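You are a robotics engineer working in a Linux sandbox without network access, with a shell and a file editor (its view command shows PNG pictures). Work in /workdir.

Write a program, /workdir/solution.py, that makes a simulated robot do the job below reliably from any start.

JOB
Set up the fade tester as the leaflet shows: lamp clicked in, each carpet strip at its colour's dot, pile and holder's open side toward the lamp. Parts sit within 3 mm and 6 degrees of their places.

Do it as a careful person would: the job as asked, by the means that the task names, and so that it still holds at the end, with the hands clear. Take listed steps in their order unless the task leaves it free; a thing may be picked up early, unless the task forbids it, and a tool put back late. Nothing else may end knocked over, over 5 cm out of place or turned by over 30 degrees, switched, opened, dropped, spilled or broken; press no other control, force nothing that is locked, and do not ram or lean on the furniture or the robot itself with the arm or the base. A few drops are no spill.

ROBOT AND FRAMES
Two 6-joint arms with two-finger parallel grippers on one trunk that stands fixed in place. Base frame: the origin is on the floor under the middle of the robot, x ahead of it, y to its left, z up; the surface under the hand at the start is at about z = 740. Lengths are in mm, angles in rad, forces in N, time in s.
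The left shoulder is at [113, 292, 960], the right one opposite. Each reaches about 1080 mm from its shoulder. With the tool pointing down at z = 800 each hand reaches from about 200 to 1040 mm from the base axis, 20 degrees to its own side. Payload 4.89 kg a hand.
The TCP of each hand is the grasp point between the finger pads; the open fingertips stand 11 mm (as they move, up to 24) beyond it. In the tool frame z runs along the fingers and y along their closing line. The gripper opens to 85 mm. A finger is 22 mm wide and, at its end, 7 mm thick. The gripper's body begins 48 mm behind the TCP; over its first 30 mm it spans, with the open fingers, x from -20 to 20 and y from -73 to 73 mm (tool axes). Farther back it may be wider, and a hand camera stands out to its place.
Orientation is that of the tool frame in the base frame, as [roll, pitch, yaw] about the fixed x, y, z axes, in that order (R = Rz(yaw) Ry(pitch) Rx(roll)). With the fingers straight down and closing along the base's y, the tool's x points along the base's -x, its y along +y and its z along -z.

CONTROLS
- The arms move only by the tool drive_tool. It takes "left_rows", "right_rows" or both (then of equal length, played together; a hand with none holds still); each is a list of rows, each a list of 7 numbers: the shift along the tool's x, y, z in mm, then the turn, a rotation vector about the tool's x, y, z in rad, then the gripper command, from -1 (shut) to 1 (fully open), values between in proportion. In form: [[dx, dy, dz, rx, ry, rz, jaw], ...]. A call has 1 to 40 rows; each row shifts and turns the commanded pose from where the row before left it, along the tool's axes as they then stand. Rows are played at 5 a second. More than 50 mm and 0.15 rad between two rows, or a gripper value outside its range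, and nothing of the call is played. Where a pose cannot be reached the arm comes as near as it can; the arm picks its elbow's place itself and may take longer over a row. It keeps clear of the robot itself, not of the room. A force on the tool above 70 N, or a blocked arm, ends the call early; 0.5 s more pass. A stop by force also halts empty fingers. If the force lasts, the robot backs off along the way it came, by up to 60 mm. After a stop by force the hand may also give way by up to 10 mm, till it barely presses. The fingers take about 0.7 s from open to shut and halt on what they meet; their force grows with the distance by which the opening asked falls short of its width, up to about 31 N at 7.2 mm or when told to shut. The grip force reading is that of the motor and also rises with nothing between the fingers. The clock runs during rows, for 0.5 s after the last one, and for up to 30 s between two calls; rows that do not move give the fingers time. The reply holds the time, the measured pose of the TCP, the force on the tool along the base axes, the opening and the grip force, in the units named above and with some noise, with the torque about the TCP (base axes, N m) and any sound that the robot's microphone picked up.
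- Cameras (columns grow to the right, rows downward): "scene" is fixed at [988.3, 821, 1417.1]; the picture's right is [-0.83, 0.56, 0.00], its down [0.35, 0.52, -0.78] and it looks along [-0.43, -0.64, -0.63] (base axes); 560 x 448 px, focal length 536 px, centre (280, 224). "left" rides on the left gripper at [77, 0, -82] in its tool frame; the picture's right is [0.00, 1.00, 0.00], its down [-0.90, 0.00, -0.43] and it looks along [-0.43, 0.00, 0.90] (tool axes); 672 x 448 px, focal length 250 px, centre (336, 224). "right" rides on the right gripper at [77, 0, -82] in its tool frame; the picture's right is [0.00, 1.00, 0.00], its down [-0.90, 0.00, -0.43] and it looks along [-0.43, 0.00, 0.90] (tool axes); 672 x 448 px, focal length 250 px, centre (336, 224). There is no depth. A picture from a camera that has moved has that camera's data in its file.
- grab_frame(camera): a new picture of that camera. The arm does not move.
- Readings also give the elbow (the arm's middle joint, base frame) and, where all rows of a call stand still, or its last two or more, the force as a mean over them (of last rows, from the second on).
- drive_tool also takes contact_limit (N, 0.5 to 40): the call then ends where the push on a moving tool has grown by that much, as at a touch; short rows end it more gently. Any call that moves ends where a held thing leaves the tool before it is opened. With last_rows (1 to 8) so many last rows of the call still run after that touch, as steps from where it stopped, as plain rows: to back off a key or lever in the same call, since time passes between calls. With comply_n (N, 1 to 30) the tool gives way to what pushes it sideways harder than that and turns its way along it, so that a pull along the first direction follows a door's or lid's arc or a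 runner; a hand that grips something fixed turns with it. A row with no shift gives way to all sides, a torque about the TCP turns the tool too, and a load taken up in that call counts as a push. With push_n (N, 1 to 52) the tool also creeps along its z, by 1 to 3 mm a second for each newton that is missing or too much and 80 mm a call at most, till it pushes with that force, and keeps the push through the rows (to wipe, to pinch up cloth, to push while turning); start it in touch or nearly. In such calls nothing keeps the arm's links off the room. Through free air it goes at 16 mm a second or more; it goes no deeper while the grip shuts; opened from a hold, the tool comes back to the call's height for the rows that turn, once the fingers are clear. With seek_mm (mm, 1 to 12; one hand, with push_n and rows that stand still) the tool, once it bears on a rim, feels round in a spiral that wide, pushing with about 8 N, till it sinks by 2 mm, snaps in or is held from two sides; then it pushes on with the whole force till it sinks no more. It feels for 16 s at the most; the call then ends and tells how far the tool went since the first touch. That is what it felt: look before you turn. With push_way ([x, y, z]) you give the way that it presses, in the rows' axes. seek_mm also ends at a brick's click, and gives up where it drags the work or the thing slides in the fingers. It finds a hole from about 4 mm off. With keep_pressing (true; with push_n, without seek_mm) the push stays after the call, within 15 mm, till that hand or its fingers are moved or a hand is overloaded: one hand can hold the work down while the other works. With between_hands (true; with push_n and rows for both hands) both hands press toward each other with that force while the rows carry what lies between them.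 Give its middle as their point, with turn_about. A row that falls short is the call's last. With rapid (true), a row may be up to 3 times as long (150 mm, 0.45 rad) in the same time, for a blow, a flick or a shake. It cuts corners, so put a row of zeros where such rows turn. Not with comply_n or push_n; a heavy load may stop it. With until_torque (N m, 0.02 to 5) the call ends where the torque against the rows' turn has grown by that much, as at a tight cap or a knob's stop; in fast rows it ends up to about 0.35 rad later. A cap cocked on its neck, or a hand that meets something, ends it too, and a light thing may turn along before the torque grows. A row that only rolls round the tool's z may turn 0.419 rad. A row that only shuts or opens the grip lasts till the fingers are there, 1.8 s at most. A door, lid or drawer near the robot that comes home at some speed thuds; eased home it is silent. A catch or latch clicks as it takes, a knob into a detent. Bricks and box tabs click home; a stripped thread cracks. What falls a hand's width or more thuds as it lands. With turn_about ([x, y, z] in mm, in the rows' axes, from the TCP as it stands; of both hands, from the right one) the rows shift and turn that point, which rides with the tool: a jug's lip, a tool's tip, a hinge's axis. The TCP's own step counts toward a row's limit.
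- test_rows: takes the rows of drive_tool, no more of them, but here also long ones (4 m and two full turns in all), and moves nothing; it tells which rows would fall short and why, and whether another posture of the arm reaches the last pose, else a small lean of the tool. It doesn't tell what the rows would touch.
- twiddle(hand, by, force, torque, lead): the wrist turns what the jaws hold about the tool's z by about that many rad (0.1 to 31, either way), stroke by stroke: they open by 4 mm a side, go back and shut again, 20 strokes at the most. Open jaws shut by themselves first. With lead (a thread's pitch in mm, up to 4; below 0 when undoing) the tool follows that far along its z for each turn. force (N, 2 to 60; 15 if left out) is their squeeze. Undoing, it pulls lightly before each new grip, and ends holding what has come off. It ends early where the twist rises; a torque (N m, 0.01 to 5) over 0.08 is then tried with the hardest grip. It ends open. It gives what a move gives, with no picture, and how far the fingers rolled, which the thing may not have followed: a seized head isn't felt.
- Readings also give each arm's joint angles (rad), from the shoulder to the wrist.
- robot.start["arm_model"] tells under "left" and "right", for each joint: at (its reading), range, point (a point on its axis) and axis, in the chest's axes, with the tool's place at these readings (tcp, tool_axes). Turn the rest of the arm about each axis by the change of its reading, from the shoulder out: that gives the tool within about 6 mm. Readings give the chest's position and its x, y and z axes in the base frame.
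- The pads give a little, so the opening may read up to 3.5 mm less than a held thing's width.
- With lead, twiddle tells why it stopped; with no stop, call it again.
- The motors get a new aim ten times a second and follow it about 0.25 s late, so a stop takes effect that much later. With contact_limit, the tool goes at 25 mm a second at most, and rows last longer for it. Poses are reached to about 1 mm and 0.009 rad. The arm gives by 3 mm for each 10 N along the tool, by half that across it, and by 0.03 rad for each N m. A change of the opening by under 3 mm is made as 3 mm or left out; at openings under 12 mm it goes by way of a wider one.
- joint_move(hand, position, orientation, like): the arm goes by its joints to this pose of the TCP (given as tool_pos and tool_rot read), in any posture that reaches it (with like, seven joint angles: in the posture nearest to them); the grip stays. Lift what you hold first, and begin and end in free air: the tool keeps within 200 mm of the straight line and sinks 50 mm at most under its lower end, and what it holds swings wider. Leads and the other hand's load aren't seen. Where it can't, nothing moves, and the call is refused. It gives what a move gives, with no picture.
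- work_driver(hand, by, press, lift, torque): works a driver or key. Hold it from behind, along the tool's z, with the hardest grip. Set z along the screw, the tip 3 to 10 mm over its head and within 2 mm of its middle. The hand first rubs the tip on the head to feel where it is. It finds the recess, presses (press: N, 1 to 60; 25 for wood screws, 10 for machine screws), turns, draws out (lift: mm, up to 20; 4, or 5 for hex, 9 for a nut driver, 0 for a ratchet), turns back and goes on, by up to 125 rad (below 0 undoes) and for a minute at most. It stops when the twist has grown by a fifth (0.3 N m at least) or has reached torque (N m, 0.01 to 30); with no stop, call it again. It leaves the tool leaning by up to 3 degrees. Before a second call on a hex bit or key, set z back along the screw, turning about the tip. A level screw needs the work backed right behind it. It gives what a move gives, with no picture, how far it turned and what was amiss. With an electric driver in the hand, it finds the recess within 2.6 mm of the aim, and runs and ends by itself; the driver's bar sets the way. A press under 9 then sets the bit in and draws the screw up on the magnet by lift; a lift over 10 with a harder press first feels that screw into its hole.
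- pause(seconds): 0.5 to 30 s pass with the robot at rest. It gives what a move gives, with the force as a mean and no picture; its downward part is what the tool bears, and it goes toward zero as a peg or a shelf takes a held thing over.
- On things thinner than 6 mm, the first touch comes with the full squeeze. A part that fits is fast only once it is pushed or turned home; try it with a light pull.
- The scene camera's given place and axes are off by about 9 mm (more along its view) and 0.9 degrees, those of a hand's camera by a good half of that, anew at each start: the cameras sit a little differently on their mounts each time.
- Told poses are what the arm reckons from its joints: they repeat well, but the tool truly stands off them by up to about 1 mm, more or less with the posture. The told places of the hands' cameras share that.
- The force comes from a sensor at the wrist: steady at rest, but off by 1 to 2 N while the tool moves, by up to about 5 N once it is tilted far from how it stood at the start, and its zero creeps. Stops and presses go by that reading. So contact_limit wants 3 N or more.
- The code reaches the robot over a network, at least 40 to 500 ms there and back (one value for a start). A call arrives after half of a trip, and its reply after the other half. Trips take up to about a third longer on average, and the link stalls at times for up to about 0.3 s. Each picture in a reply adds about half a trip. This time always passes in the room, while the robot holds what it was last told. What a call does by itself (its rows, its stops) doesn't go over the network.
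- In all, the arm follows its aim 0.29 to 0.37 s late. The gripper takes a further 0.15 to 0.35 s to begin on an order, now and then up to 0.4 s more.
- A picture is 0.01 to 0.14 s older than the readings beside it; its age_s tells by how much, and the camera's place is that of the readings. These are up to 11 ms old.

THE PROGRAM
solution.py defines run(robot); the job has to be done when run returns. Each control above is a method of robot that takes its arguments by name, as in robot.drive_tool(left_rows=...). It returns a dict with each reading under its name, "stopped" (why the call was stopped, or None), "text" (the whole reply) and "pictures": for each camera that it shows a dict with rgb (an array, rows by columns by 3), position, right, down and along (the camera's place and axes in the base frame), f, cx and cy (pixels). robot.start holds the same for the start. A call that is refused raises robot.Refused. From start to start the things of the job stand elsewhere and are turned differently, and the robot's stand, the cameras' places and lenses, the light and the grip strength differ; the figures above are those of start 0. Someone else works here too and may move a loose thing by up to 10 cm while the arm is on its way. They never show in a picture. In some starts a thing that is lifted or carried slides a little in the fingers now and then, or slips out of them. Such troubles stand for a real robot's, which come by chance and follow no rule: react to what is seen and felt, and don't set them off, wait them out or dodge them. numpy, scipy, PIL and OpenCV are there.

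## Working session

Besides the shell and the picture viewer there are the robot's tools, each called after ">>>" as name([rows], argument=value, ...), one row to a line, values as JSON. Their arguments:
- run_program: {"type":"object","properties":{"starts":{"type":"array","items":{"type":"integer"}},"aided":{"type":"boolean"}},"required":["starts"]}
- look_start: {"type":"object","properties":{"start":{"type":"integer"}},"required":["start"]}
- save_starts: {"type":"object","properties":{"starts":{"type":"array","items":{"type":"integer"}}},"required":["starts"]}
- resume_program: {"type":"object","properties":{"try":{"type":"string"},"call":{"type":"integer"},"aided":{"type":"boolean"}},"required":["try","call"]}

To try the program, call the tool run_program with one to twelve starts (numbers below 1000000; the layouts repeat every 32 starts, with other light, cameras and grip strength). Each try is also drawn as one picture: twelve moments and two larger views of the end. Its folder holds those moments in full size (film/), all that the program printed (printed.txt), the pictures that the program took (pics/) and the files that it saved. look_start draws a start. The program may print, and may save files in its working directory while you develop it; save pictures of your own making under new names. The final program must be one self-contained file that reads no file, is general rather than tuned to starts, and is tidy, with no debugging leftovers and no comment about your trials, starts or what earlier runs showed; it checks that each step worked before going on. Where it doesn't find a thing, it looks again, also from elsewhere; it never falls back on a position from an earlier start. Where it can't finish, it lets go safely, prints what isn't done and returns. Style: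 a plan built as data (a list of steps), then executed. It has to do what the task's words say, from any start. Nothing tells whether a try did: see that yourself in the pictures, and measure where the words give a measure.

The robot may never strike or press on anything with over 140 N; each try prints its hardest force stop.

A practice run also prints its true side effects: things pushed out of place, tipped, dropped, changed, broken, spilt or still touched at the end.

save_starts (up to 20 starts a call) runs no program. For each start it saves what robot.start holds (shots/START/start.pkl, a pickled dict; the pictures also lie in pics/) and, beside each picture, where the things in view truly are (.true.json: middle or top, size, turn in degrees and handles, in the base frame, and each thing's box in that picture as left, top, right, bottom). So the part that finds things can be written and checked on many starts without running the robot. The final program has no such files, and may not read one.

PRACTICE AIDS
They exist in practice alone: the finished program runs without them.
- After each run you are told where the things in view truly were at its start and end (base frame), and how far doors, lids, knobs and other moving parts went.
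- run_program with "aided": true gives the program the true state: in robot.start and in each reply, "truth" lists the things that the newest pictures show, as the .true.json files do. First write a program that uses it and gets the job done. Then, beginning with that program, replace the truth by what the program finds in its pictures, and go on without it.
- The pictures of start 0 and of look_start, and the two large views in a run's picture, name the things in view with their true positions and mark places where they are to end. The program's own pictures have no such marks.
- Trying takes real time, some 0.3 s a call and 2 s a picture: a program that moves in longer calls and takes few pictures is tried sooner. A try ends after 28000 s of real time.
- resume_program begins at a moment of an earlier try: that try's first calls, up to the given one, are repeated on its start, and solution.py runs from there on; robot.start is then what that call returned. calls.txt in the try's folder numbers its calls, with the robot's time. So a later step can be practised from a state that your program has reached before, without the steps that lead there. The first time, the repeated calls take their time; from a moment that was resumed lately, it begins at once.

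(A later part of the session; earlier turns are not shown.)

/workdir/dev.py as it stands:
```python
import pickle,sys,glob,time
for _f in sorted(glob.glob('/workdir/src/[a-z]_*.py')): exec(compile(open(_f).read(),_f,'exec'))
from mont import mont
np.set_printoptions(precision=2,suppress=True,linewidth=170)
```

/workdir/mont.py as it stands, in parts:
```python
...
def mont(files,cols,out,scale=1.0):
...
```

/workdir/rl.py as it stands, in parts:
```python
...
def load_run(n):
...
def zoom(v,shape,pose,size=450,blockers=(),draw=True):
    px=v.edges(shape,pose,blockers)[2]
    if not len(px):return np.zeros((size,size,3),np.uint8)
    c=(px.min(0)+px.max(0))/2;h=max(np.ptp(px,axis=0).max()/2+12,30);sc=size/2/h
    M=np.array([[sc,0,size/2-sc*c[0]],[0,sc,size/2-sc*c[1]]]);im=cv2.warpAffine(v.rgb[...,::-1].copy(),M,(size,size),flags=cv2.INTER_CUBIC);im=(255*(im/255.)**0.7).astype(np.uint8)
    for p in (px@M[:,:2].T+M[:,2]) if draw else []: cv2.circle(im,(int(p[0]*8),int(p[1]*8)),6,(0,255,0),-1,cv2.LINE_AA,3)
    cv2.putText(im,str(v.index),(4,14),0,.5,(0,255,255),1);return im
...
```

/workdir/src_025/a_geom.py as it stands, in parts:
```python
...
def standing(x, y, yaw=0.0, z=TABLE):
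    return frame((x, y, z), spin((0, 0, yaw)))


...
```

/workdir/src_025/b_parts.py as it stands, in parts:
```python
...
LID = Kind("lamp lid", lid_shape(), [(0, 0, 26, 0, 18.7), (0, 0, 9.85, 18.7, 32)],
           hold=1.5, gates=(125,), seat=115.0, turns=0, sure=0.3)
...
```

>>> run_program(starts=[13,20,32,33,34,35,36,37,39,43])

```text
start 13: the program ran to its end; ended at 806 s after 351 calls; force stops 0; side effects: none; picture: runs/025_start13/film.png
truly, at the start (base frame, mm): strip holder middle [815.0, 294.0, 773.0], turned -11.0 degrees; red fade strip middle [798.0, 200.0, 795.0], turned -134.0 degrees; black hood middle [515.0, -96.0, 754.0], turned -139.0 degrees; strip holder middle [883.0, 372.0, 773.0], turned 82.0 degrees; blue fade strip middle [714.0, 280.0, 795.0], turned -134.0 degrees; black hood middle [627.0, 157.0, 754.0], turned -104.0 degrees; strip holder middle [1017.0, 167.0, 773.0], turned 124.0 degrees; green fade strip middle [840.0, 160.0, 795.0], turned -134.0 degrees; black hood middle [421.0, -128.0, 754.0], turned -115.0 degrees; strip holder middle [932.0, 268.0, 773.0], turned 32.0 degrees; yellow fade strip middle [756.0, 240.0, 795.0], turned -134.0 degrees; black hood middle [609.0, -187.0, 754.0], turned 151.0 degrees; amber filter sleeve middle [674.0, -160.0, 795.0], turned -159.0 degrees; clear filter sleeve middle [471.0, -164.0, 802.0], turned 142.0 degrees; lamp lid middle [607.0, -298.0, 756.0], turned 151.0 degrees; lamp tube middle [471.0, -22.0, 800.0], turned -160.0 degrees
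truly, at the end (base frame, mm): strip holder middle [640.0, 3.0, 816.0], turned 90.0 degrees; red fade strip middle [768.0, 3.0, 846.0], turned -90.0 degrees; black hood middle [704.0, 67.0, 882.0], turned 180.0 degrees; strip holder middle [767.0, 3.0, 816.0], turned -90.0 degrees; blue fade strip middle [704.0, 67.0, 846.0], turned 0.0 degrees; black hood middle [768.0, 3.0, 882.0], turned -90.0 degrees; strip holder middle [704.0, -60.0, 816.0], turned -180.0 degrees; green fade strip middle [640.0, 4.0, 846.0], turned 90.0 degrees; black hood middle [640.0, 4.0, 882.0], turned -90.0 degrees; strip holder middle [704.0, 67.0, 816.0], turned 0.0 degrees; yellow fade strip middle [705.0, -61.0, 846.0], turned -180.0 degrees; black hood middle [705.0, -60.0, 882.0], turned -180.0 degrees; amber filter sleeve middle [703.0, 4.0, 848.0], turned -159.0 degrees; clear filter sleeve middle [704.0, 4.0, 845.0], turned 146.0 degrees; lamp lid middle [704.0, 4.0, 914.0], turned 173.0 degrees; lamp tube middle [704.0, 4.0, 846.0], turned -160.0 degrees
At the holder at the blue dot: the holder slipped out of the fingers.
The fade tester is set up.

start 20: the program ran to its end; ended at 750 s after 350 calls; force stops 0; side effects: none; picture: runs/025_start20/film.png
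truly, at the start (base frame, mm): strip holder middle [835.0, 3.0, 773.0], turned 136.0 degrees; red fade strip middle [774.0, -186.0, 795.0], turned 168.0 degrees; black hood middle [392.0, -22.0, 754.0], turned 122.0 degrees; strip holder middle [935.0, -52.0, 773.0], turned 75.0 degrees; blue fade strip middle [798.0, -73.0, 795.0], turned 168.0 degrees; black hood middle [309.0, -103.0, 754.0], turned -171.0 degrees; strip holder middle [967.0, -333.0, 773.0], turned 168.0 degrees; green fade strip middle [762.0, -243.0, 795.0], turned 168.0 degrees; black hood middle [332.0, -157.0, 754.0], turned 68.0 degrees; strip holder middle [977.0, -242.0, 773.0], turned 94.0 degrees; yellow fade strip middle [786.0, -130.0, 795.0], turned 168.0 degrees; black hood middle [288.0, 1.0, 754.0], turned -62.0 degrees; amber filter sleeve middle [463.0, -273.0, 795.0], turned 179.0 degrees; clear filter sleeve middle [348.0, -359.0, 802.0], turned -86.0 degrees; lamp lid middle [372.0, -252.0, 756.0], turned -17.0 degrees; lamp tube middle [440.0, -121.0, 800.0], turned 157.0 degrees
truly, at the end (base frame, mm): strip holder middle [645.0, -150.0, 816.0], turned -45.0 degrees; red fade strip middle [646.0, -240.0, 846.0], turned -134.0 degrees; black hood middle [647.0, -240.0, 882.0], turned 46.0 degrees; strip holder middle [555.0, -149.0, 816.0], turned 45.0 degrees; blue fade strip middle [646.0, -149.0, 846.0], turned -45.0 degrees; black hood middle [555.0, -148.0, 882.0], turned 45.0 degrees; strip holder middle [554.0, -240.0, 816.0], turned 135.0 degrees; green fade strip middle [555.0, -149.0, 846.0], turned 45.0 degrees; black hood middle [555.0, -240.0, 882.0], turned 135.0 degrees; strip holder middle [646.0, -240.0, 816.0], turned -135.0 degrees; yellow fade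 strip middle [555.0, -240.0, 846.0], turned 135.0 degrees; black hood middle [646.0, -149.0, 882.0], turned -45.0 degrees; amber filter sleeve middle [601.0, -195.0, 848.0], turned 179.0 degrees; clear filter sleeve middle [600.0, -194.0, 845.0], turned -64.0 degrees; lamp lid middle [600.0, -195.0, 914.0], turned -16.0 degrees; lamp tube middle [600.0, -195.0, 846.0], turned 134.0 degrees
The fade tester is set up.

start 32: the program ran to its end; ended at 758 s after 352 calls; force stops 0; side effects: none; picture: runs/025_start32/film.png
truly, at the start (base frame, mm): strip holder middle [795.0, 457.0, 773.0], turned 64.0 degrees; red fade strip middle [725.0, 216.0, 795.0], turned -140.0 degrees; black hood middle [381.0, -79.0, 754.0], turned -4.0 degrees; strip holder middle [754.0, 364.0, 773.0], turned 80.0 degrees; blue fade strip middle [650.0, 304.0, 795.0], turned -140.0 degrees; black hood middle [346.0, -23.0, 754.0], turned 163.0 degrees; strip holder middle [816.0, 329.0, 773.0], turned 101.0 degrees; green fade strip middle [762.0, 171.0, 795.0], turned -140.0 degrees; black hood middle [556.0, -64.0, 754.0], turned -55.0 degrees; strip holder middle [856.0, 256.0, 773.0], turned 48.0 degrees; yellow fade strip middle [687.0, 260.0, 795.0], turned -140.0 degrees; black hood middle [392.0, 90.0, 754.0], turned -146.0 degrees; amber filter sleeve middle [503.0, -111.0, 795.0], turned -146.0 degrees; clear filter sleeve middle [535.0, -202.0, 802.0], turned 27.0 degrees; lamp lid middle [523.0, 228.0, 756.0], turned -12.0 degrees; lamp tube middle [476.0, 8.0, 800.0], turned -134.0 degrees
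truly, at the end (base frame, mm): strip holder middle [569.0, 74.0, 816.0], turned 90.0 degrees; red fade strip middle [697.0, 73.0, 846.0], turned -90.0 degrees; black hood middle [634.0, 10.0, 882.0], turned 1.0 degrees; strip holder middle [697.0, 74.0, 816.0], turned -90.0 degrees; blue fade strip middle [633.0, 139.0, 846.0], turned 0.0 degrees; black hood middle [570.0, 73.0, 882.0], turned 89.0 degrees; strip holder middle [633.0, 10.0, 816.0], turned -180.0 degrees; green fade strip middle [569.0, 74.0, 846.0], turned 89.0 degrees; black hood middle [633.0, 139.0, 882.0], turned 0.0 degrees; strip holder middle [633.0, 139.0, 816.0], turned 0.0 degrees; yellow fade strip middle [634.0, 10.0, 846.0], turned -179.0 degrees; black hood middle [698.0, 73.0, 882.0], turned -89.0 degrees; amber filter sleeve middle [632.0, 74.0, 848.0], turned 168.0 degrees; clear filter sleeve middle [633.0, 75.0, 845.0], turned 50.0 degrees; lamp lid middle [634.0, 75.0, 914.0], turned -35.0 degrees; lamp tube middle [633.0, 74.0, 846.0], turned -133.0 degrees
At the hood at the blue dot: the hood is not as it was.
The fade tester is set up.

start 33: the program ran to its end; ended at 745 s after 361 calls; force stops 0; side effects: none; picture: runs/025_start33/film.png
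truly, at the start (base frame, mm): strip holder middle [811.0, 284.0, 773.0], turned 129.0 degrees; red fade strip middle [847.0, 106.0, 795.0], turned -134.0 degrees; black hood middle [626.0, 106.0, 754.0], turned -104.0 degrees; strip holder middle [911.0, 223.0, 773.0], turned -151.0 degrees; blue fade strip middle [764.0, 187.0, 795.0], turned -134.0 degrees; black hood middle [583.0, -291.0, 754.0], turned 100.0 degrees; strip holder middle [988.0, 65.0, 773.0], turned -133.0 degrees; green fade strip middle [888.0, 66.0, 795.0], turned -134.0 degrees; black hood middle [527.0, -248.0, 754.0], turned -90.0 degrees; strip holder middle [1081.0, 191.0, 773.0], turned 6.0 degrees; yellow fade strip middle [806.0, 147.0, 795.0], turned -134.0 degrees; black hood middle [759.0, -273.0, 754.0], turned -47.0 degrees; amber filter sleeve middle [633.0, -211.0, 795.0], turned -121.0 degrees; clear filter sleeve middle [757.0, -384.0, 802.0], turned 46.0 degrees; lamp lid middle [451.0, -157.0, 756.0], turned 142.0 degrees; lamp tube middle [554.0, -116.0, 800.0], turned -161.0 degrees
truly, at the end (base frame, mm): strip holder middle [803.0, -32.0, 816.0], turned -90.0 degrees; black hood middle [803.0, -31.0, 882.0], turned -90.0 degrees; strip holder middle [739.0, 32.0, 816.0], turned 0.0 degrees; blue fade strip middle [739.0, 32.0, 846.0], turned 0.0 degrees; black hood middle [674.0, -32.0, 882.0], turned 89.0 degrees; strip holder middle [739.0, -96.0, 816.0], turned -180.0 degrees; green fade strip middle [675.0, -32.0, 846.0], turned 89.0 degrees; black hood middle [739.0, 32.0, 882.0], turned -180.0 degrees; strip holder middle [675.0, -31.0, 816.0], turned 89.0 degrees; yellow fade strip middle [740.0, -96.0, 846.0], turned -180.0 degrees; black hood middle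 [740.0, -95.0, 882.0], turned 1.0 degrees; amber filter sleeve middle [739.0, -32.0, 848.0], turned -98.0 degrees; clear filter sleeve middle [739.0, -31.0, 845.0], turned 68.0 degrees; lamp lid middle [739.0, -31.0, 914.0], turned 142.0 degrees; lamp tube middle [739.0, -32.0, 846.0], turned -161.0 degrees; lamp stand middle [554.0, -116.0, 751.0], turned -161.0 degrees
The fade tester is set up.

start 34: the program ran to its end; ended at 703 s after 360 calls; force stops 0; side effects: none; picture: runs/025_start34/film.png
truly, at the start (base frame, mm): strip holder middle [849.0, 11.0, 773.0], turned 3.0 degrees; red fade strip middle [820.0, -211.0, 795.0], turned 170.0 degrees; black hood middle [620.0, -31.0, 754.0], turned 174.0 degrees; strip holder middle [927.0, -66.0, 773.0], turned 11.0 degrees; blue fade strip middle [840.0, -97.0, 795.0], turned 170.0 degrees; black hood middle [436.0, -310.0, 754.0], turned 133.0 degrees; strip holder middle [926.0, -195.0, 773.0], turned 156.0 degrees; green fade strip middle [810.0, -268.0, 795.0], turned 170.0 degrees; black hood middle [347.0, -57.0, 754.0], turned 44.0 degrees; strip holder middle [993.0, -333.0, 773.0], turned 56.0 degrees; yellow fade strip middle [830.0, -154.0, 795.0], turned 170.0 degrees; black hood middle [370.0, -243.0, 754.0], turned -36.0 degrees; amber filter sleeve middle [462.0, -132.0, 795.0], turned -152.0 degrees; clear filter sleeve middle [334.0, -395.0, 802.0], turned 111.0 degrees; lamp lid middle [492.0, -11.0, 756.0], turned 23.0 degrees; lamp tube middle [384.0, -142.0, 800.0], turned -159.0 degrees
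truly, at the end (base frame, mm): strip holder middle [646.0, -150.0, 816.0], turned -45.0 degrees; red fade strip middle [645.0, -241.0, 846.0], turned -135.0 degrees; black hood middle [554.0, -240.0, 882.0], turned -45.0 degrees; strip holder middle [554.0, -240.0, 816.0], turned 135.0 degrees; blue fade strip middle [646.0, -150.0, 846.0], turned -44.0 degrees; black hood middle [646.0, -151.0, 882.0], turned 136.0 degrees; strip holder middle [645.0, -240.0, 816.0], turned -135.0 degrees; green fade strip middle [555.0, -150.0, 846.0], turned 45.0 degrees; black hood middle [555.0, -150.0, 882.0], turned 46.0 degrees; strip holder middle [555.0, -150.0, 816.0], turned 45.0 degrees; yellow fade strip middle [554.0, -240.0, 846.0], turned 135.0 degrees; black hood middle [646.0, -241.0, 882.0], turned -135.0 degrees; amber filter sleeve middle [600.0, -195.0, 848.0], turned -175.0 degrees; clear filter sleeve middle [600.0, -194.0, 845.0], turned 133.0 degrees; lamp lid middle [600.0, -194.0, 914.0], turned 1.0 degrees; lamp tube middle [600.0, -195.0, 846.0], turned 179.0 degrees
The fade tester is set up.

start 35: the program ran to its end; ended at 776 s after 358 calls; force stops 0; side effects: none; picture: runs/025_start35/film.png
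truly, at the start (base frame, mm): strip holder middle [682.0, 246.0, 773.0], turned 81.0 degrees; red fade strip middle [834.0, 135.0, 795.0], turned -135.0 degrees; black hood middle [575.0, 141.0, 754.0], turned -149.0 degrees; strip holder middle [776.0, 319.0, 773.0], turned -135.0 degrees; blue fade strip middle [752.0, 217.0, 795.0], turned -135.0 degrees; black hood middle [377.0, -85.0, 754.0], turned 90.0 degrees; strip holder middle [877.0, 237.0, 773.0], turned -169.0 degrees; green fade strip middle [875.0, 94.0, 795.0], turned -135.0 degrees; black hood middle [526.0, 107.0, 754.0], turned 158.0 degrees; strip holder middle [955.0, 150.0, 773.0], turned 45.0 degrees; yellow fade strip middle [793.0, 176.0, 795.0], turned -135.0 degrees; black hood middle [694.0, -312.0, 754.0], turned -42.0 degrees; amber filter sleeve middle [629.0, -196.0, 795.0], turned -123.0 degrees; clear filter sleeve middle [483.0, -193.0, 802.0], turned -84.0 degrees; lamp lid middle [455.0, 21.0, 756.0], turned -126.0 degrees; lamp tube middle [509.0, -54.0, 800.0], turned -108.0 degrees
truly, at the end (base frame, mm): strip holder middle [768.0, 3.0, 816.0], turned -90.0 degrees; red fade strip middle [768.0, 4.0, 846.0], turned -91.0 degrees; black hood middle [704.0, 67.0, 882.0], turned 179.0 degrees; strip holder middle [704.0, 67.0, 816.0], turned 0.0 degrees; blue fade strip middle [704.0, 68.0, 846.0], turned -1.0 degrees; black hood middle [768.0, 4.0, 882.0], turned 89.0 degrees; strip holder middle [640.0, 3.0, 816.0], turned 90.0 degrees; green fade strip middle [640.0, 3.0, 846.0], turned 90.0 degrees; black hood middle [640.0, 3.0, 882.0], turned 90.0 degrees; strip holder middle [704.0, -60.0, 816.0], turned 180.0 degrees; yellow fade strip middle [704.0, -60.0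, 846.0], turned 180.0 degrees; black hood middle [704.0, -60.0, 882.0], turned 0.0 degrees; amber filter sleeve middle [704.0, 3.0, 848.0], turned -100.0 degrees; clear filter sleeve middle [703.0, 3.0, 845.0], turned -84.0 degrees; lamp lid middle [703.0, 3.0, 914.0], turned -148.0 degrees; lamp tube middle [704.0, 4.0, 846.0], turned -108.0 degrees
At the hood at the blue dot: the hood is not as it was.
The fade tester is set up.

start 36: the program ran to its end; ended at 904 s after 341 calls; force stops 0; side effects: none; picture: runs/025_start36/film.png
truly, at the start (base frame, mm): strip holder middle [792.0, 317.0, 773.0], turned 88.0 degrees; red fade strip middle [791.0, 160.0, 795.0], turned -137.0 degrees; black hood middle [418.0, 0.0, 754.0], turned -70.0 degrees; strip holder middle [847.0, 253.0, 773.0], turned -131.0 degrees; blue fade strip middle [711.0, 244.0, 795.0], turned -137.0 degrees; black hood middle [543.0, -259.0, 754.0], turned -67.0 degrees; strip holder middle [905.0, 338.0, 773.0], turned -73.0 degrees; green fade strip middle [831.0, 118.0, 795.0], turned -137.0 degrees; black hood middle [390.0, -84.0, 754.0], turned -162.0 degrees; strip holder middle [940.0, 240.0, 773.0], turned -128.0 degrees; yellow fade strip middle [751.0, 202.0, 795.0], turned -137.0 degrees; black hood middle [510.0, 144.0, 754.0], turned 130.0 degrees; amber filter sleeve middle [574.0, -139.0, 795.0], turned -153.0 degrees; clear filter sleeve middle [460.0, -103.0, 802.0], turned 49.0 degrees; lamp lid middle [455.0, 69.0, 756.0], turned 44.0 degrees; lamp tube middle [514.0, -21.0, 800.0], turned -140.0 degrees
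truly, at the end (base frame, mm): strip holder middle [732.0, 39.0, 816.0], turned -90.0 degrees; red fade strip middle [733.0, 38.0, 846.0], turned -90.0 degrees; black hood middle [668.0, 103.0, 882.0], turned 179.0 degrees; strip holder middle [668.0, 103.0, 816.0], turned 0.0 degrees; blue fade strip middle [668.0, 104.0, 846.0], turned -1.0 degrees; black hood middle [668.0, -26.0, 882.0], turned 180.0 degrees; strip holder middle [604.0, 39.0, 816.0], turned 91.0 degrees; green fade strip middle [603.0, 39.0, 846.0], turned 91.0 degrees; black hood middle [733.0, 39.0, 882.0], turned -90.0 degrees; strip holder middle [668.0, -26.0, 816.0], turned 180.0 degrees; yellow fade strip middle [668.0, -26.0, 846.0], turned 180.0 degrees; black hood middle [604.0, 39.0, 882.0], turned 91.0 degrees; amber filter sleeve middle [669.0, 39.0, 848.0], turned -153.0 degrees; clear filter sleeve middle [668.0, 40.0, 845.0], turned 49.0 degrees; lamp lid middle [668.0, 39.0, 914.0], turned 21.0 degrees; lamp tube middle [668.0, 39.0, 846.0], turned -140.0 degrees
The fade tester is set up.

start 37: the program ran to its end; ended at 767 s after 341 calls; force stops 0; side effects: none; picture: runs/025_start37/film.png
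truly, at the start (base frame, mm): strip holder middle [780.0, 363.0, 773.0], turned 62.0 degrees; red fade strip middle [774.0, 177.0, 795.0], turned -141.0 degrees; black hood middle [388.0, -98.0, 754.0], turned 17.0 degrees; strip holder middle [796.0, 286.0, 773.0], turned -82.0 degrees; blue fade strip middle [702.0, 268.0, 795.0], turned -141.0 degrees; black hood middle [598.0, -223.0, 754.0], turned 99.0 degrees; strip holder middle [904.0, 200.0, 773.0], turned 115.0 degrees; green fade strip middle [810.0, 131.0, 795.0], turned -141.0 degrees; black hood middle [576.0, 172.0, 754.0], turned -106.0 degrees; strip holder middle [1004.0, 180.0, 773.0], turned 72.0 degrees; yellow fade strip middle [738.0, 222.0, 795.0], turned -141.0 degrees; black hood middle [350.0, -36.0, 754.0], turned -27.0 degrees; amber filter sleeve middle [566.0, -77.0, 795.0], turned -98.0 degrees; clear filter sleeve middle [635.0, -146.0, 802.0], turned 40.0 degrees; lamp lid middle [428.0, 45.0, 756.0], turned -120.0 degrees; lamp tube middle [479.0, -39.0, 800.0], turned -110.0 degrees
truly, at the end (base frame, mm): strip holder middle [732.0, 38.0, 816.0], turned -90.0 degrees; red fade strip middle [733.0, 39.0, 846.0], turned -90.0 degrees; black hood middle [668.0, 102.0, 882.0], turned 0.0 degrees; strip holder middle [668.0, -25.0, 816.0], turned 180.0 degrees; blue fade strip middle [668.0, 103.0, 846.0], turned 0.0 degrees; black hood middle [604.0, 38.0, 882.0], turned 90.0 degrees; strip holder middle [668.0, 103.0, 816.0], turned 0.0 degrees; green fade strip middle [604.0, 38.0, 846.0], turned 90.0 degrees; black hood middle [733.0, 39.0, 882.0], turned -91.0 degrees; strip holder middle [604.0, 39.0, 816.0], turned 90.0 degrees; yellow fade strip middle [668.0,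 -25.0, 846.0], turned 179.0 degrees; black hood middle [669.0, -26.0, 882.0], turned -1.0 degrees; amber filter sleeve middle [669.0, 39.0, 848.0], turned -76.0 degrees; clear filter sleeve middle [668.0, 39.0, 845.0], turned 40.0 degrees; lamp lid middle [668.0, 38.0, 914.0], turned -143.0 degrees; lamp tube middle [668.0, 39.0, 846.0], turned -109.0 degrees
The fade tester is set up.

start 39: the program ran to its end; ended at 2550 s after 817 calls; force stops 0; side effects: none; picture: runs/025_start39/film.png
truly, at the start (base frame, mm): strip holder middle [966.0, -20.0, 773.0], turned 176.0 degrees; red fade strip middle [785.0, -279.0, 795.0], turned -179.0 degrees; black hood middle [421.0, -1.0, 754.0], turned -82.0 degrees; strip holder middle [897.0, -157.0, 773.0], turned 166.0 degrees; blue fade strip middle [783.0, -163.0, 795.0], turned -179.0 degrees; black hood middle [629.0, -52.0, 754.0], turned -178.0 degrees; strip holder middle [940.0, -109.0, 773.0], turned -17.0 degrees; green fade strip middle [785.0, -337.0, 795.0], turned -179.0 degrees; black hood middle [358.0, -158.0, 754.0], turned -162.0 degrees; strip holder middle [922.0, -280.0, 773.0], turned -32.0 degrees; yellow fade strip middle [784.0, -221.0, 795.0], turned -179.0 degrees; black hood middle [369.0, -234.0, 754.0], turned 99.0 degrees; amber filter sleeve middle [437.0, -196.0, 795.0], turned 179.0 degrees; clear filter sleeve middle [430.0, -279.0, 802.0], turned -105.0 degrees; lamp lid middle [787.0, -65.0, 756.0], turned -179.0 degrees; lamp tube middle [435.0, -78.0, 800.0], turned 170.0 degrees
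truly, at the end (base frame, mm): strip holder middle [555.0, -240.0, 816.0], turned 135.0 degrees; red fade strip middle [646.0, -241.0, 846.0], turned -135.0 degrees; black hood middle [555.0, -239.0, 882.0], turned -45.0 degrees; strip holder middle [645.0, -240.0, 816.0], turned -135.0 degrees; blue fade strip middle [646.0, -150.0, 846.0], turned -45.0 degrees; black hood middle [555.0, -149.0, 882.0], turned -136.0 degrees; strip holder middle [555.0, -149.0, 816.0], turned 45.0 degrees; green fade strip middle [555.0, -149.0, 846.0], turned 45.0 degrees; black hood middle [647.0, -150.0, 882.0], turned 135.0 degrees; strip holder middle [646.0, -150.0, 816.0], turned -45.0 degrees; yellow fade strip middle [554.0, -240.0, 846.0], turned 135.0 degrees; black hood middle [647.0, -240.0, 882.0], turned 45.0 degrees; amber filter sleeve middle [599.0, -195.0, 848.0], turned 112.0 degrees; clear filter sleeve middle [600.0, -195.0, 845.0], turned -105.0 degrees; lamp lid middle [600.0, -194.0, 914.0], turned -167.0 degrees; lamp tube middle [600.0, -195.0, 846.0], turned 147.0 degrees
At the lamp lid: the lamp lid slipped out of the fingers.
At the lamp lid: the lamp lid slipped out of the fingers.
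At the lamp lid: the lamp lid is not as it was.
At the lamp lid: the lamp lid is not as it was.
At the lamp lid: the lamp lid is not as it was.
At the lamp lid: the lamp lid did not stay in its place.
At the lamp lid: the lamp lid is not as it was.
At the lamp lid: the lamp lid did not stay in its place.
The fade tester is set up.

start 43: the program ran to its end; ended at 748 s after 358 calls; force stops 0; side effects: none; picture: runs/025_start43/film.png
truly, at the start (base frame, mm): strip holder middle [690.0, -31.0, 773.0], turned 93.0 degrees; red fade strip middle [776.0, -273.0, 795.0], turned 167.0 degrees; black hood middle [419.0, -263.0, 754.0], turned 19.0 degrees; strip holder middle [939.0, -69.0, 773.0], turned -151.0 degrees; blue fade strip middle [803.0, -160.0, 795.0], turned 167.0 degrees; black hood middle [599.0, -39.0, 754.0], turned -135.0 degrees; strip holder middle [908.0, -143.0, 773.0], turned -159.0 degrees; green fade strip middle [763.0, -329.0, 795.0], turned 167.0 degrees; black hood middle [352.0, -263.0, 754.0], turned 94.0 degrees; strip holder middle [917.0, -279.0, 773.0], turned 55.0 degrees; yellow fade strip middle [790.0, -216.0, 795.0], turned 167.0 degrees; black hood middle [508.0, -334.0, 754.0], turned -21.0 degrees; amber filter sleeve middle [447.0, -212.0, 795.0], turned -152.0 degrees; clear filter sleeve middle [345.0, -98.0, 802.0], turned 180.0 degrees; lamp lid middle [405.0, -14.0, 756.0], turned 154.0 degrees; lamp tube middle [447.0, -123.0, 800.0], turned -176.0 degrees
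truly, at the end (base frame, mm): strip holder middle [645.0, -240.0, 816.0], turned -135.0 degrees; red fade strip middle [645.0, -240.0, 846.0], turned -135.0 degrees; black hood middle [645.0, -150.0, 882.0], turned 134.0 degrees; strip holder middle [555.0, -240.0, 816.0], turned 135.0 degrees; blue fade strip middle [645.0, -150.0, 846.0], turned -45.0 degrees; black hood middle [555.0, -150.0, 882.0], turned -135.0 degrees; strip holder middle [555.0, -150.0, 816.0], turned 45.0 degrees; green fade strip middle [555.0, -150.0, 846.0], turned 45.0 degrees; black hood middle [645.0, -239.0, 882.0], turned 45.0 degrees; strip holder middle [645.0, -150.0, 816.0], turned -45.0 degrees; yellow fade strip middle [556.0, -240.0, 846.0], turned 135.0 degrees; black hood middle [555.0, -240.0, 882.0], turned -45.0 degrees; amber filter sleeve middle [600.0, -195.0, 848.0], turned -152.0 degrees; clear filter sleeve middle [600.0, -194.0, 845.0], turned 157.0 degrees; lamp lid middle [600.0, -195.0, 914.0], turned 109.0 degrees; lamp tube middle [600.0, -195.0, 846.0], turned 169.0 degrees
The fade tester is set up.
```

```bash
cd /workdir; awk '/fit the lamp lid/{f=1} /fit the holder/{f=0} f' runs/025_start39/log.txt | grep -v "look [0-9]* [a-z]* \(look_about\|enter\|put\)\|fit sight_fixture\|TROUBLE in fit\|find_lost$\|search None\|feel\|fit the\|held d\|aim_for" | cut -c1-125 | awk '/look_about/{la=$0;next} /lamp lid LOST/{n++; if(n%1==0)printf "x"; next} {if(la&&/lamp lid  /){print "\n"la};print}' | head -90
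```

```text
 213.8 take right lamp lid grasp(w20 c0.0 tilt0)
 218.3 look 28 right take call 106
 218.3    fit sight_loose d [-0.25 -0.19 -0.    0.    0.    0.  ] at [788.03 -65.38 739.84] ev 0.41 263
 227.4 put right place(T [  0.   0. 115.] None)
 229.1    STOPPED stopped in row 5 (right hand): the held thing left the tool; the commanded pose is now the measured one
 229.1    LOST lamp lid [ 723.95 -109.75  859.04] by play
 229.1 TROUBLE in put the lamp lid slipped out of the fingers

 233.3 look_about [ 723.95 -109.75  859.04] 0.0
 253.2       lamp lid  [762.17 -71.87 754.99] up [-0. -0.  1.] yaw -0  ev 0.47 1064
 253.2 take right lamp lid grasp(w20 c0.0 tilt0)
 265.8 look 33 right take call 124
 265.8    fit sight_loose d [ 0.01  0.02  0.51  0.   -0.   -0.01] at [762.18 -71.85 739.5 ] ev 0.43 263
 265.8    fit sight_loose d [ 0.25  0.08 -0.04 -0.   -0.    0.  ] at [762.43 -71.76 771.46] ev 0.22 133
 274.9 put right place(T [  0.   0. 115.] None)
 277.6    STOPPED stopped in row 11 (right hand): the held thing left the tool; the commanded pose is now the measured one
 277.6    TEXT heard: thud
 277.6    LOST lamp lid [ 605.15 -191.69  995.8 ] by play
 277.6 TROUBLE in put the lamp lid slipped out of the fingers
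xxxxxxxxx
 550.6 look_about [ 600.94 -195.33  783.68] 0.3
 575.3       lamp lid  [ 654.82 -146.02  802.68] up [-0.    0.04 -1.  ] yaw 0  ev 0.17 453
 575.3 take right lamp lid grasp(w52 c12.0 tilt140)
 608.9 look 74 right take call 214
 608.9    fit sight_loose d [-0.29  0.23  0.11  0.   -0.    0.43] at [ 654.54 -146.19  818.78] ev 0.13 153
 608.9    fit sight_loose d [ 0.27  0.5  -0.05 -0.    0.   -0.37] at [ 654.79 -146.89  786.75] ev 0.12 223
 608.9    LOST lamp lid [ 654.82 -146.02  802.68] by sight_loose
 608.9 TROUBLE in take the lamp lid is not as it was
xxxxxxxxxx
 913.0 look_about [ 600.94 -195.33  783.68] 0.3
 939.4       lamp lid  [ 654.41 -146.28  800.42] up [ 0. -0. -1.] yaw 0  ev 0.15 453
 939.4 take right lamp lid grasp(w52 c12.0 tilt140)
 981.1 look 119 right take call 305
 981.1    fit sight_loose d [-0.29 -0.4  -0.03 -0.   -0.    0.  ] at [ 649.12 -144.69  816.39] ev 0.16 152
 981.1    fit sight_loose d [ 0.58  0.32 -0.21  0.   -0.    0.  ] at [ 649.71 -144.37  784.18] ev 0.09 223
 981.1    LOST lamp lid [ 654.41 -146.28  800.42] by sight_loose
 981.1 TROUBLE in take the lamp lid is not as it was
xxxxxxxxx
1263.3 look_about [ 600.94 -195.33  783.68] 0.3
1288.0       lamp lid  [ 654.51 -145.86  802.8 ] up [-0.03  0.02 -1.  ] yaw -0  ev 0.16 455
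1288.0 take right lamp lid grasp(w52 c12.0 tilt140)
1321.4 look 160 right take call 387
1321.4    fit sight_loose d [-0.06  0.3  -0.05  0.    0.   -0.11] at [ 653.95 -142.2   818.74] ev 0.14 152
1321.4    fit sight_loose d [ 0.69  0.89 -0.14 -0.   -0.    0.24] at [ 653.63 -142.02  786.62] ev 0.18 222
1321.4 TROUBLE in take the lamp lid is not as it was
1321.4 take right lamp lid grasp(w20 c0.0 tilt0)
1327.5 look 161 right take call 389
1327.5    fit sight_loose d [ 0.18  0.14 -0.04 -0.   -0.    0.45] at [ 655.22 -146.78  786.58] ev 0.20 253
1327.5    fit sight_loose d [-0.07 -0.38 -0.13  0.   -0.   -0.34] at [ 656.14 -146.46  818.42] ev 0.21 130
1335.4 put right place(T [  0.   0. 115.] None)
1347.1 look 163 right bottom_out call 401
1351.8    TEXT heard: thud
1351.8    fit sight_put d [ 0.09 -0.16 -0.12  0.01 -0.16  0.  ] at [ 603.04 -194.23  898.62] ev 0.12 263
1351.8    LOST lamp lid [ 603.08 -194.23  914.62] by put
1351.8 TROUBLE in put the lamp lid did not stay in its place
xxxxxxxxxx
1676.1 look_about [ 601.12 -195.38  783.74] 0.3
1703.7       lamp lid  [ 565.02 -170.31  805.15] up [ 0.76 -0.16 -0.64] yaw -109  ev 0.23 465
1703.7 take right lamp lid grasp(w52 c10.0 tilt150)
1737.5 look 209 right take call 494
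1737.5    fit sight_loose d [-0.2   0.15 -0.01  0.   -0.    1.3 ] at [ 566.81 -160.8   815.31] ev 0.13 89
1737.5    fit sight_loose d [ 0.25  0.35 -0.02 -0.    0.   -0.87] at [ 566.87 -185.16  794.95] ev 0.07 120
1737.5    LOST lamp lid [ 565.02 -170.31  805.15] by sight_loose
1737.5 TROUBLE in take the lamp lid is not as it was
xxxx
1848.9 look_about [ 567.25 -170.49  800.03] 0.25
1881.0       lamp lid  [ 567.25 -170.49  800.03] up [ 0.46 -0.08 -0.89] yaw -72  ev 0.31 412
1881.0 take left lamp lid grasp(w52 c10.0 tilt150)
1921.0 look 230 left take call 537
1921.0    fit sight_loose d [ 0.13  0.61  0.83  0.   -0.    3.4 ] at [ 564.66 -169.13  815.02] ev 0.43 106
1921.0    fit sight_loose d [ 0.13 -0.14 -0.23  0.    0.    0.51] at [ 574.27 -180.73  786.46] ev 0.12 156
1930.3 put left place(- [544.98 -27.38 765.24] None)
1952.6    fit sight_put d [-0.4   0.42  0.13  0.06  0.64 -0.01] at [543.65 -23.09 764.84] ev 0.41 188
1952.6    LOST lamp lid [529.81 -31.1  765.02] by put
1952.6 TROUBLE in put the lamp lid did not stay in its place
x
1971.4 look_about [530.6  -31.12 766.02] 0.25
2005.1       lamp lid  [530.51 -31.16 766.1 ] up [ 1. -0. -0.] yaw -150  ev 0.35 868
2005.1 take left lamp lid grasp(w20 c8.0 tilt40)
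2032.5 look 241 left take call 572
2032.5    fit sight_loose d [-0.02 -0.05 -0.1   0.   -0.    0.05] at [544.29 -23.12 765.99] ev 0.36 246
2032.5    fit sight_loose d [-1.04 -0.76 -0.04 -0.    0.    0.36] at [515.7  -40.15 765.95] ev 0.10 175
2040.1 put left place(T [  0.   0. 115.] None)
2061.3    fit sight_put d [-0.07 -0.28 -0.54 -0.06  0.09  0.  ] at [ 600.5  -194.29  898.36] ev 0.39 246
```

```bash
cd /workdir; cat > t53.py <<'E'
from rl import *
D,R,view=load_run('25/39');ims=[]
def z(i,c):
    v=view(i);p=standing(c[0],c[1],0,c[2]-16);ims.append(zoom(v,LID.shape,p,300,draw=False))
for i in (34,35,36,37,74,161):z(i,(654.8,-146,802))
for i in (165,166,167,168,209,230):z(i,(566,-170,802))
mont(ims,4,'view/ov.png')
E
python3 t53.py
```

```text
(no output)
```

View /workdir/view/ov.png

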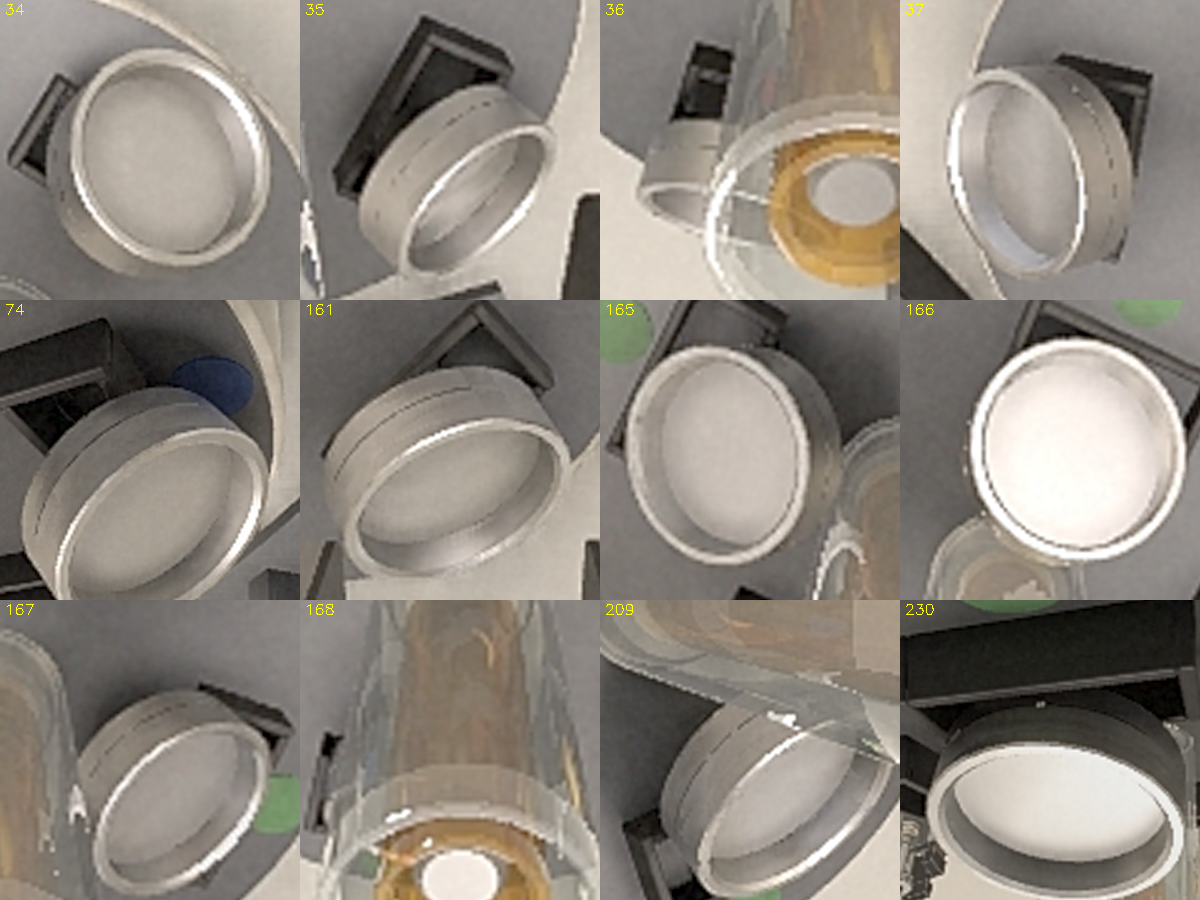

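```bash
cd /workdir && ls && wc -l src/*.py && cat build.sh
```

```text
__pycache__
build.sh
chk.py
dev.py
devhooks.py
e1.py
e2.py
e3.py
e4.py
e5.py
e6.py
ed.py
ex1.py
ex2.py
ex3.py
fake.py
good_012.py
layouts.pkl
leaf.pkl
lib0.py
mc1.txt
mc2.txt
mc3.txt
mc_1.pkl
mc_2.pkl
mc_3.pkl
mont.py
o1.txt
o17.txt
o17a.txt
o17b.txt
o2.txt
o32_new.txt
o32_old.txt
old_h_job.txt
ov.py
ovz.py
p_c.pkl
p_t.pkl
pics
rl.py
runs
shots
solution.py
src
src_015
src_018
src_022
src_025
start0
t1.py
t10.py
t11.py
t12.py
t13.py
t14.py
t15.py
t16.py
t17.py
t18.py
t19.py
t2.py
t20.py
t21.py
t22.py
t23.py
t24.py
t25.py
t26.py
t27.py
t28.py
t29.py
t3.py
t30.py
t31.py
t32.py
t33.py
t34.py
t35.py
t36.py
t37.py
t38.py
t39.py
t4.py
t40.py
t41.py
t42.py
t43.py
t44.py
t45.py
t46.py
t47.py
t48.py
t49.py
t5.py
t50.py
t51.py
t52.py
t53.py
t6.py
t7.py
t8.py
t9.py
tab.py
view
x_a.py
x_b.py
x_c.py
x_d.py
x_drop.py
x_e.py
x_retry.py
x_survey.py
x_tr.py
   208 src/a_geom.py
   227 src/b_parts.py
   192 src/c_vision.py
   239 src/d_search.py
   226 src/e_arm.py
   268 src/f_room.py
   285 src/g_scene.py
   494 src/h_job.py
  2139 total
#!/bin/bash
cd /workdir
cat src/[a-z]_*.py > solution.py
if [ "$1" != final ]; then cat devhooks.py >> solution.py; for f in "$@"; do cat $f >> solution.py; done; fi
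python3 -m py_compile solution.py
```

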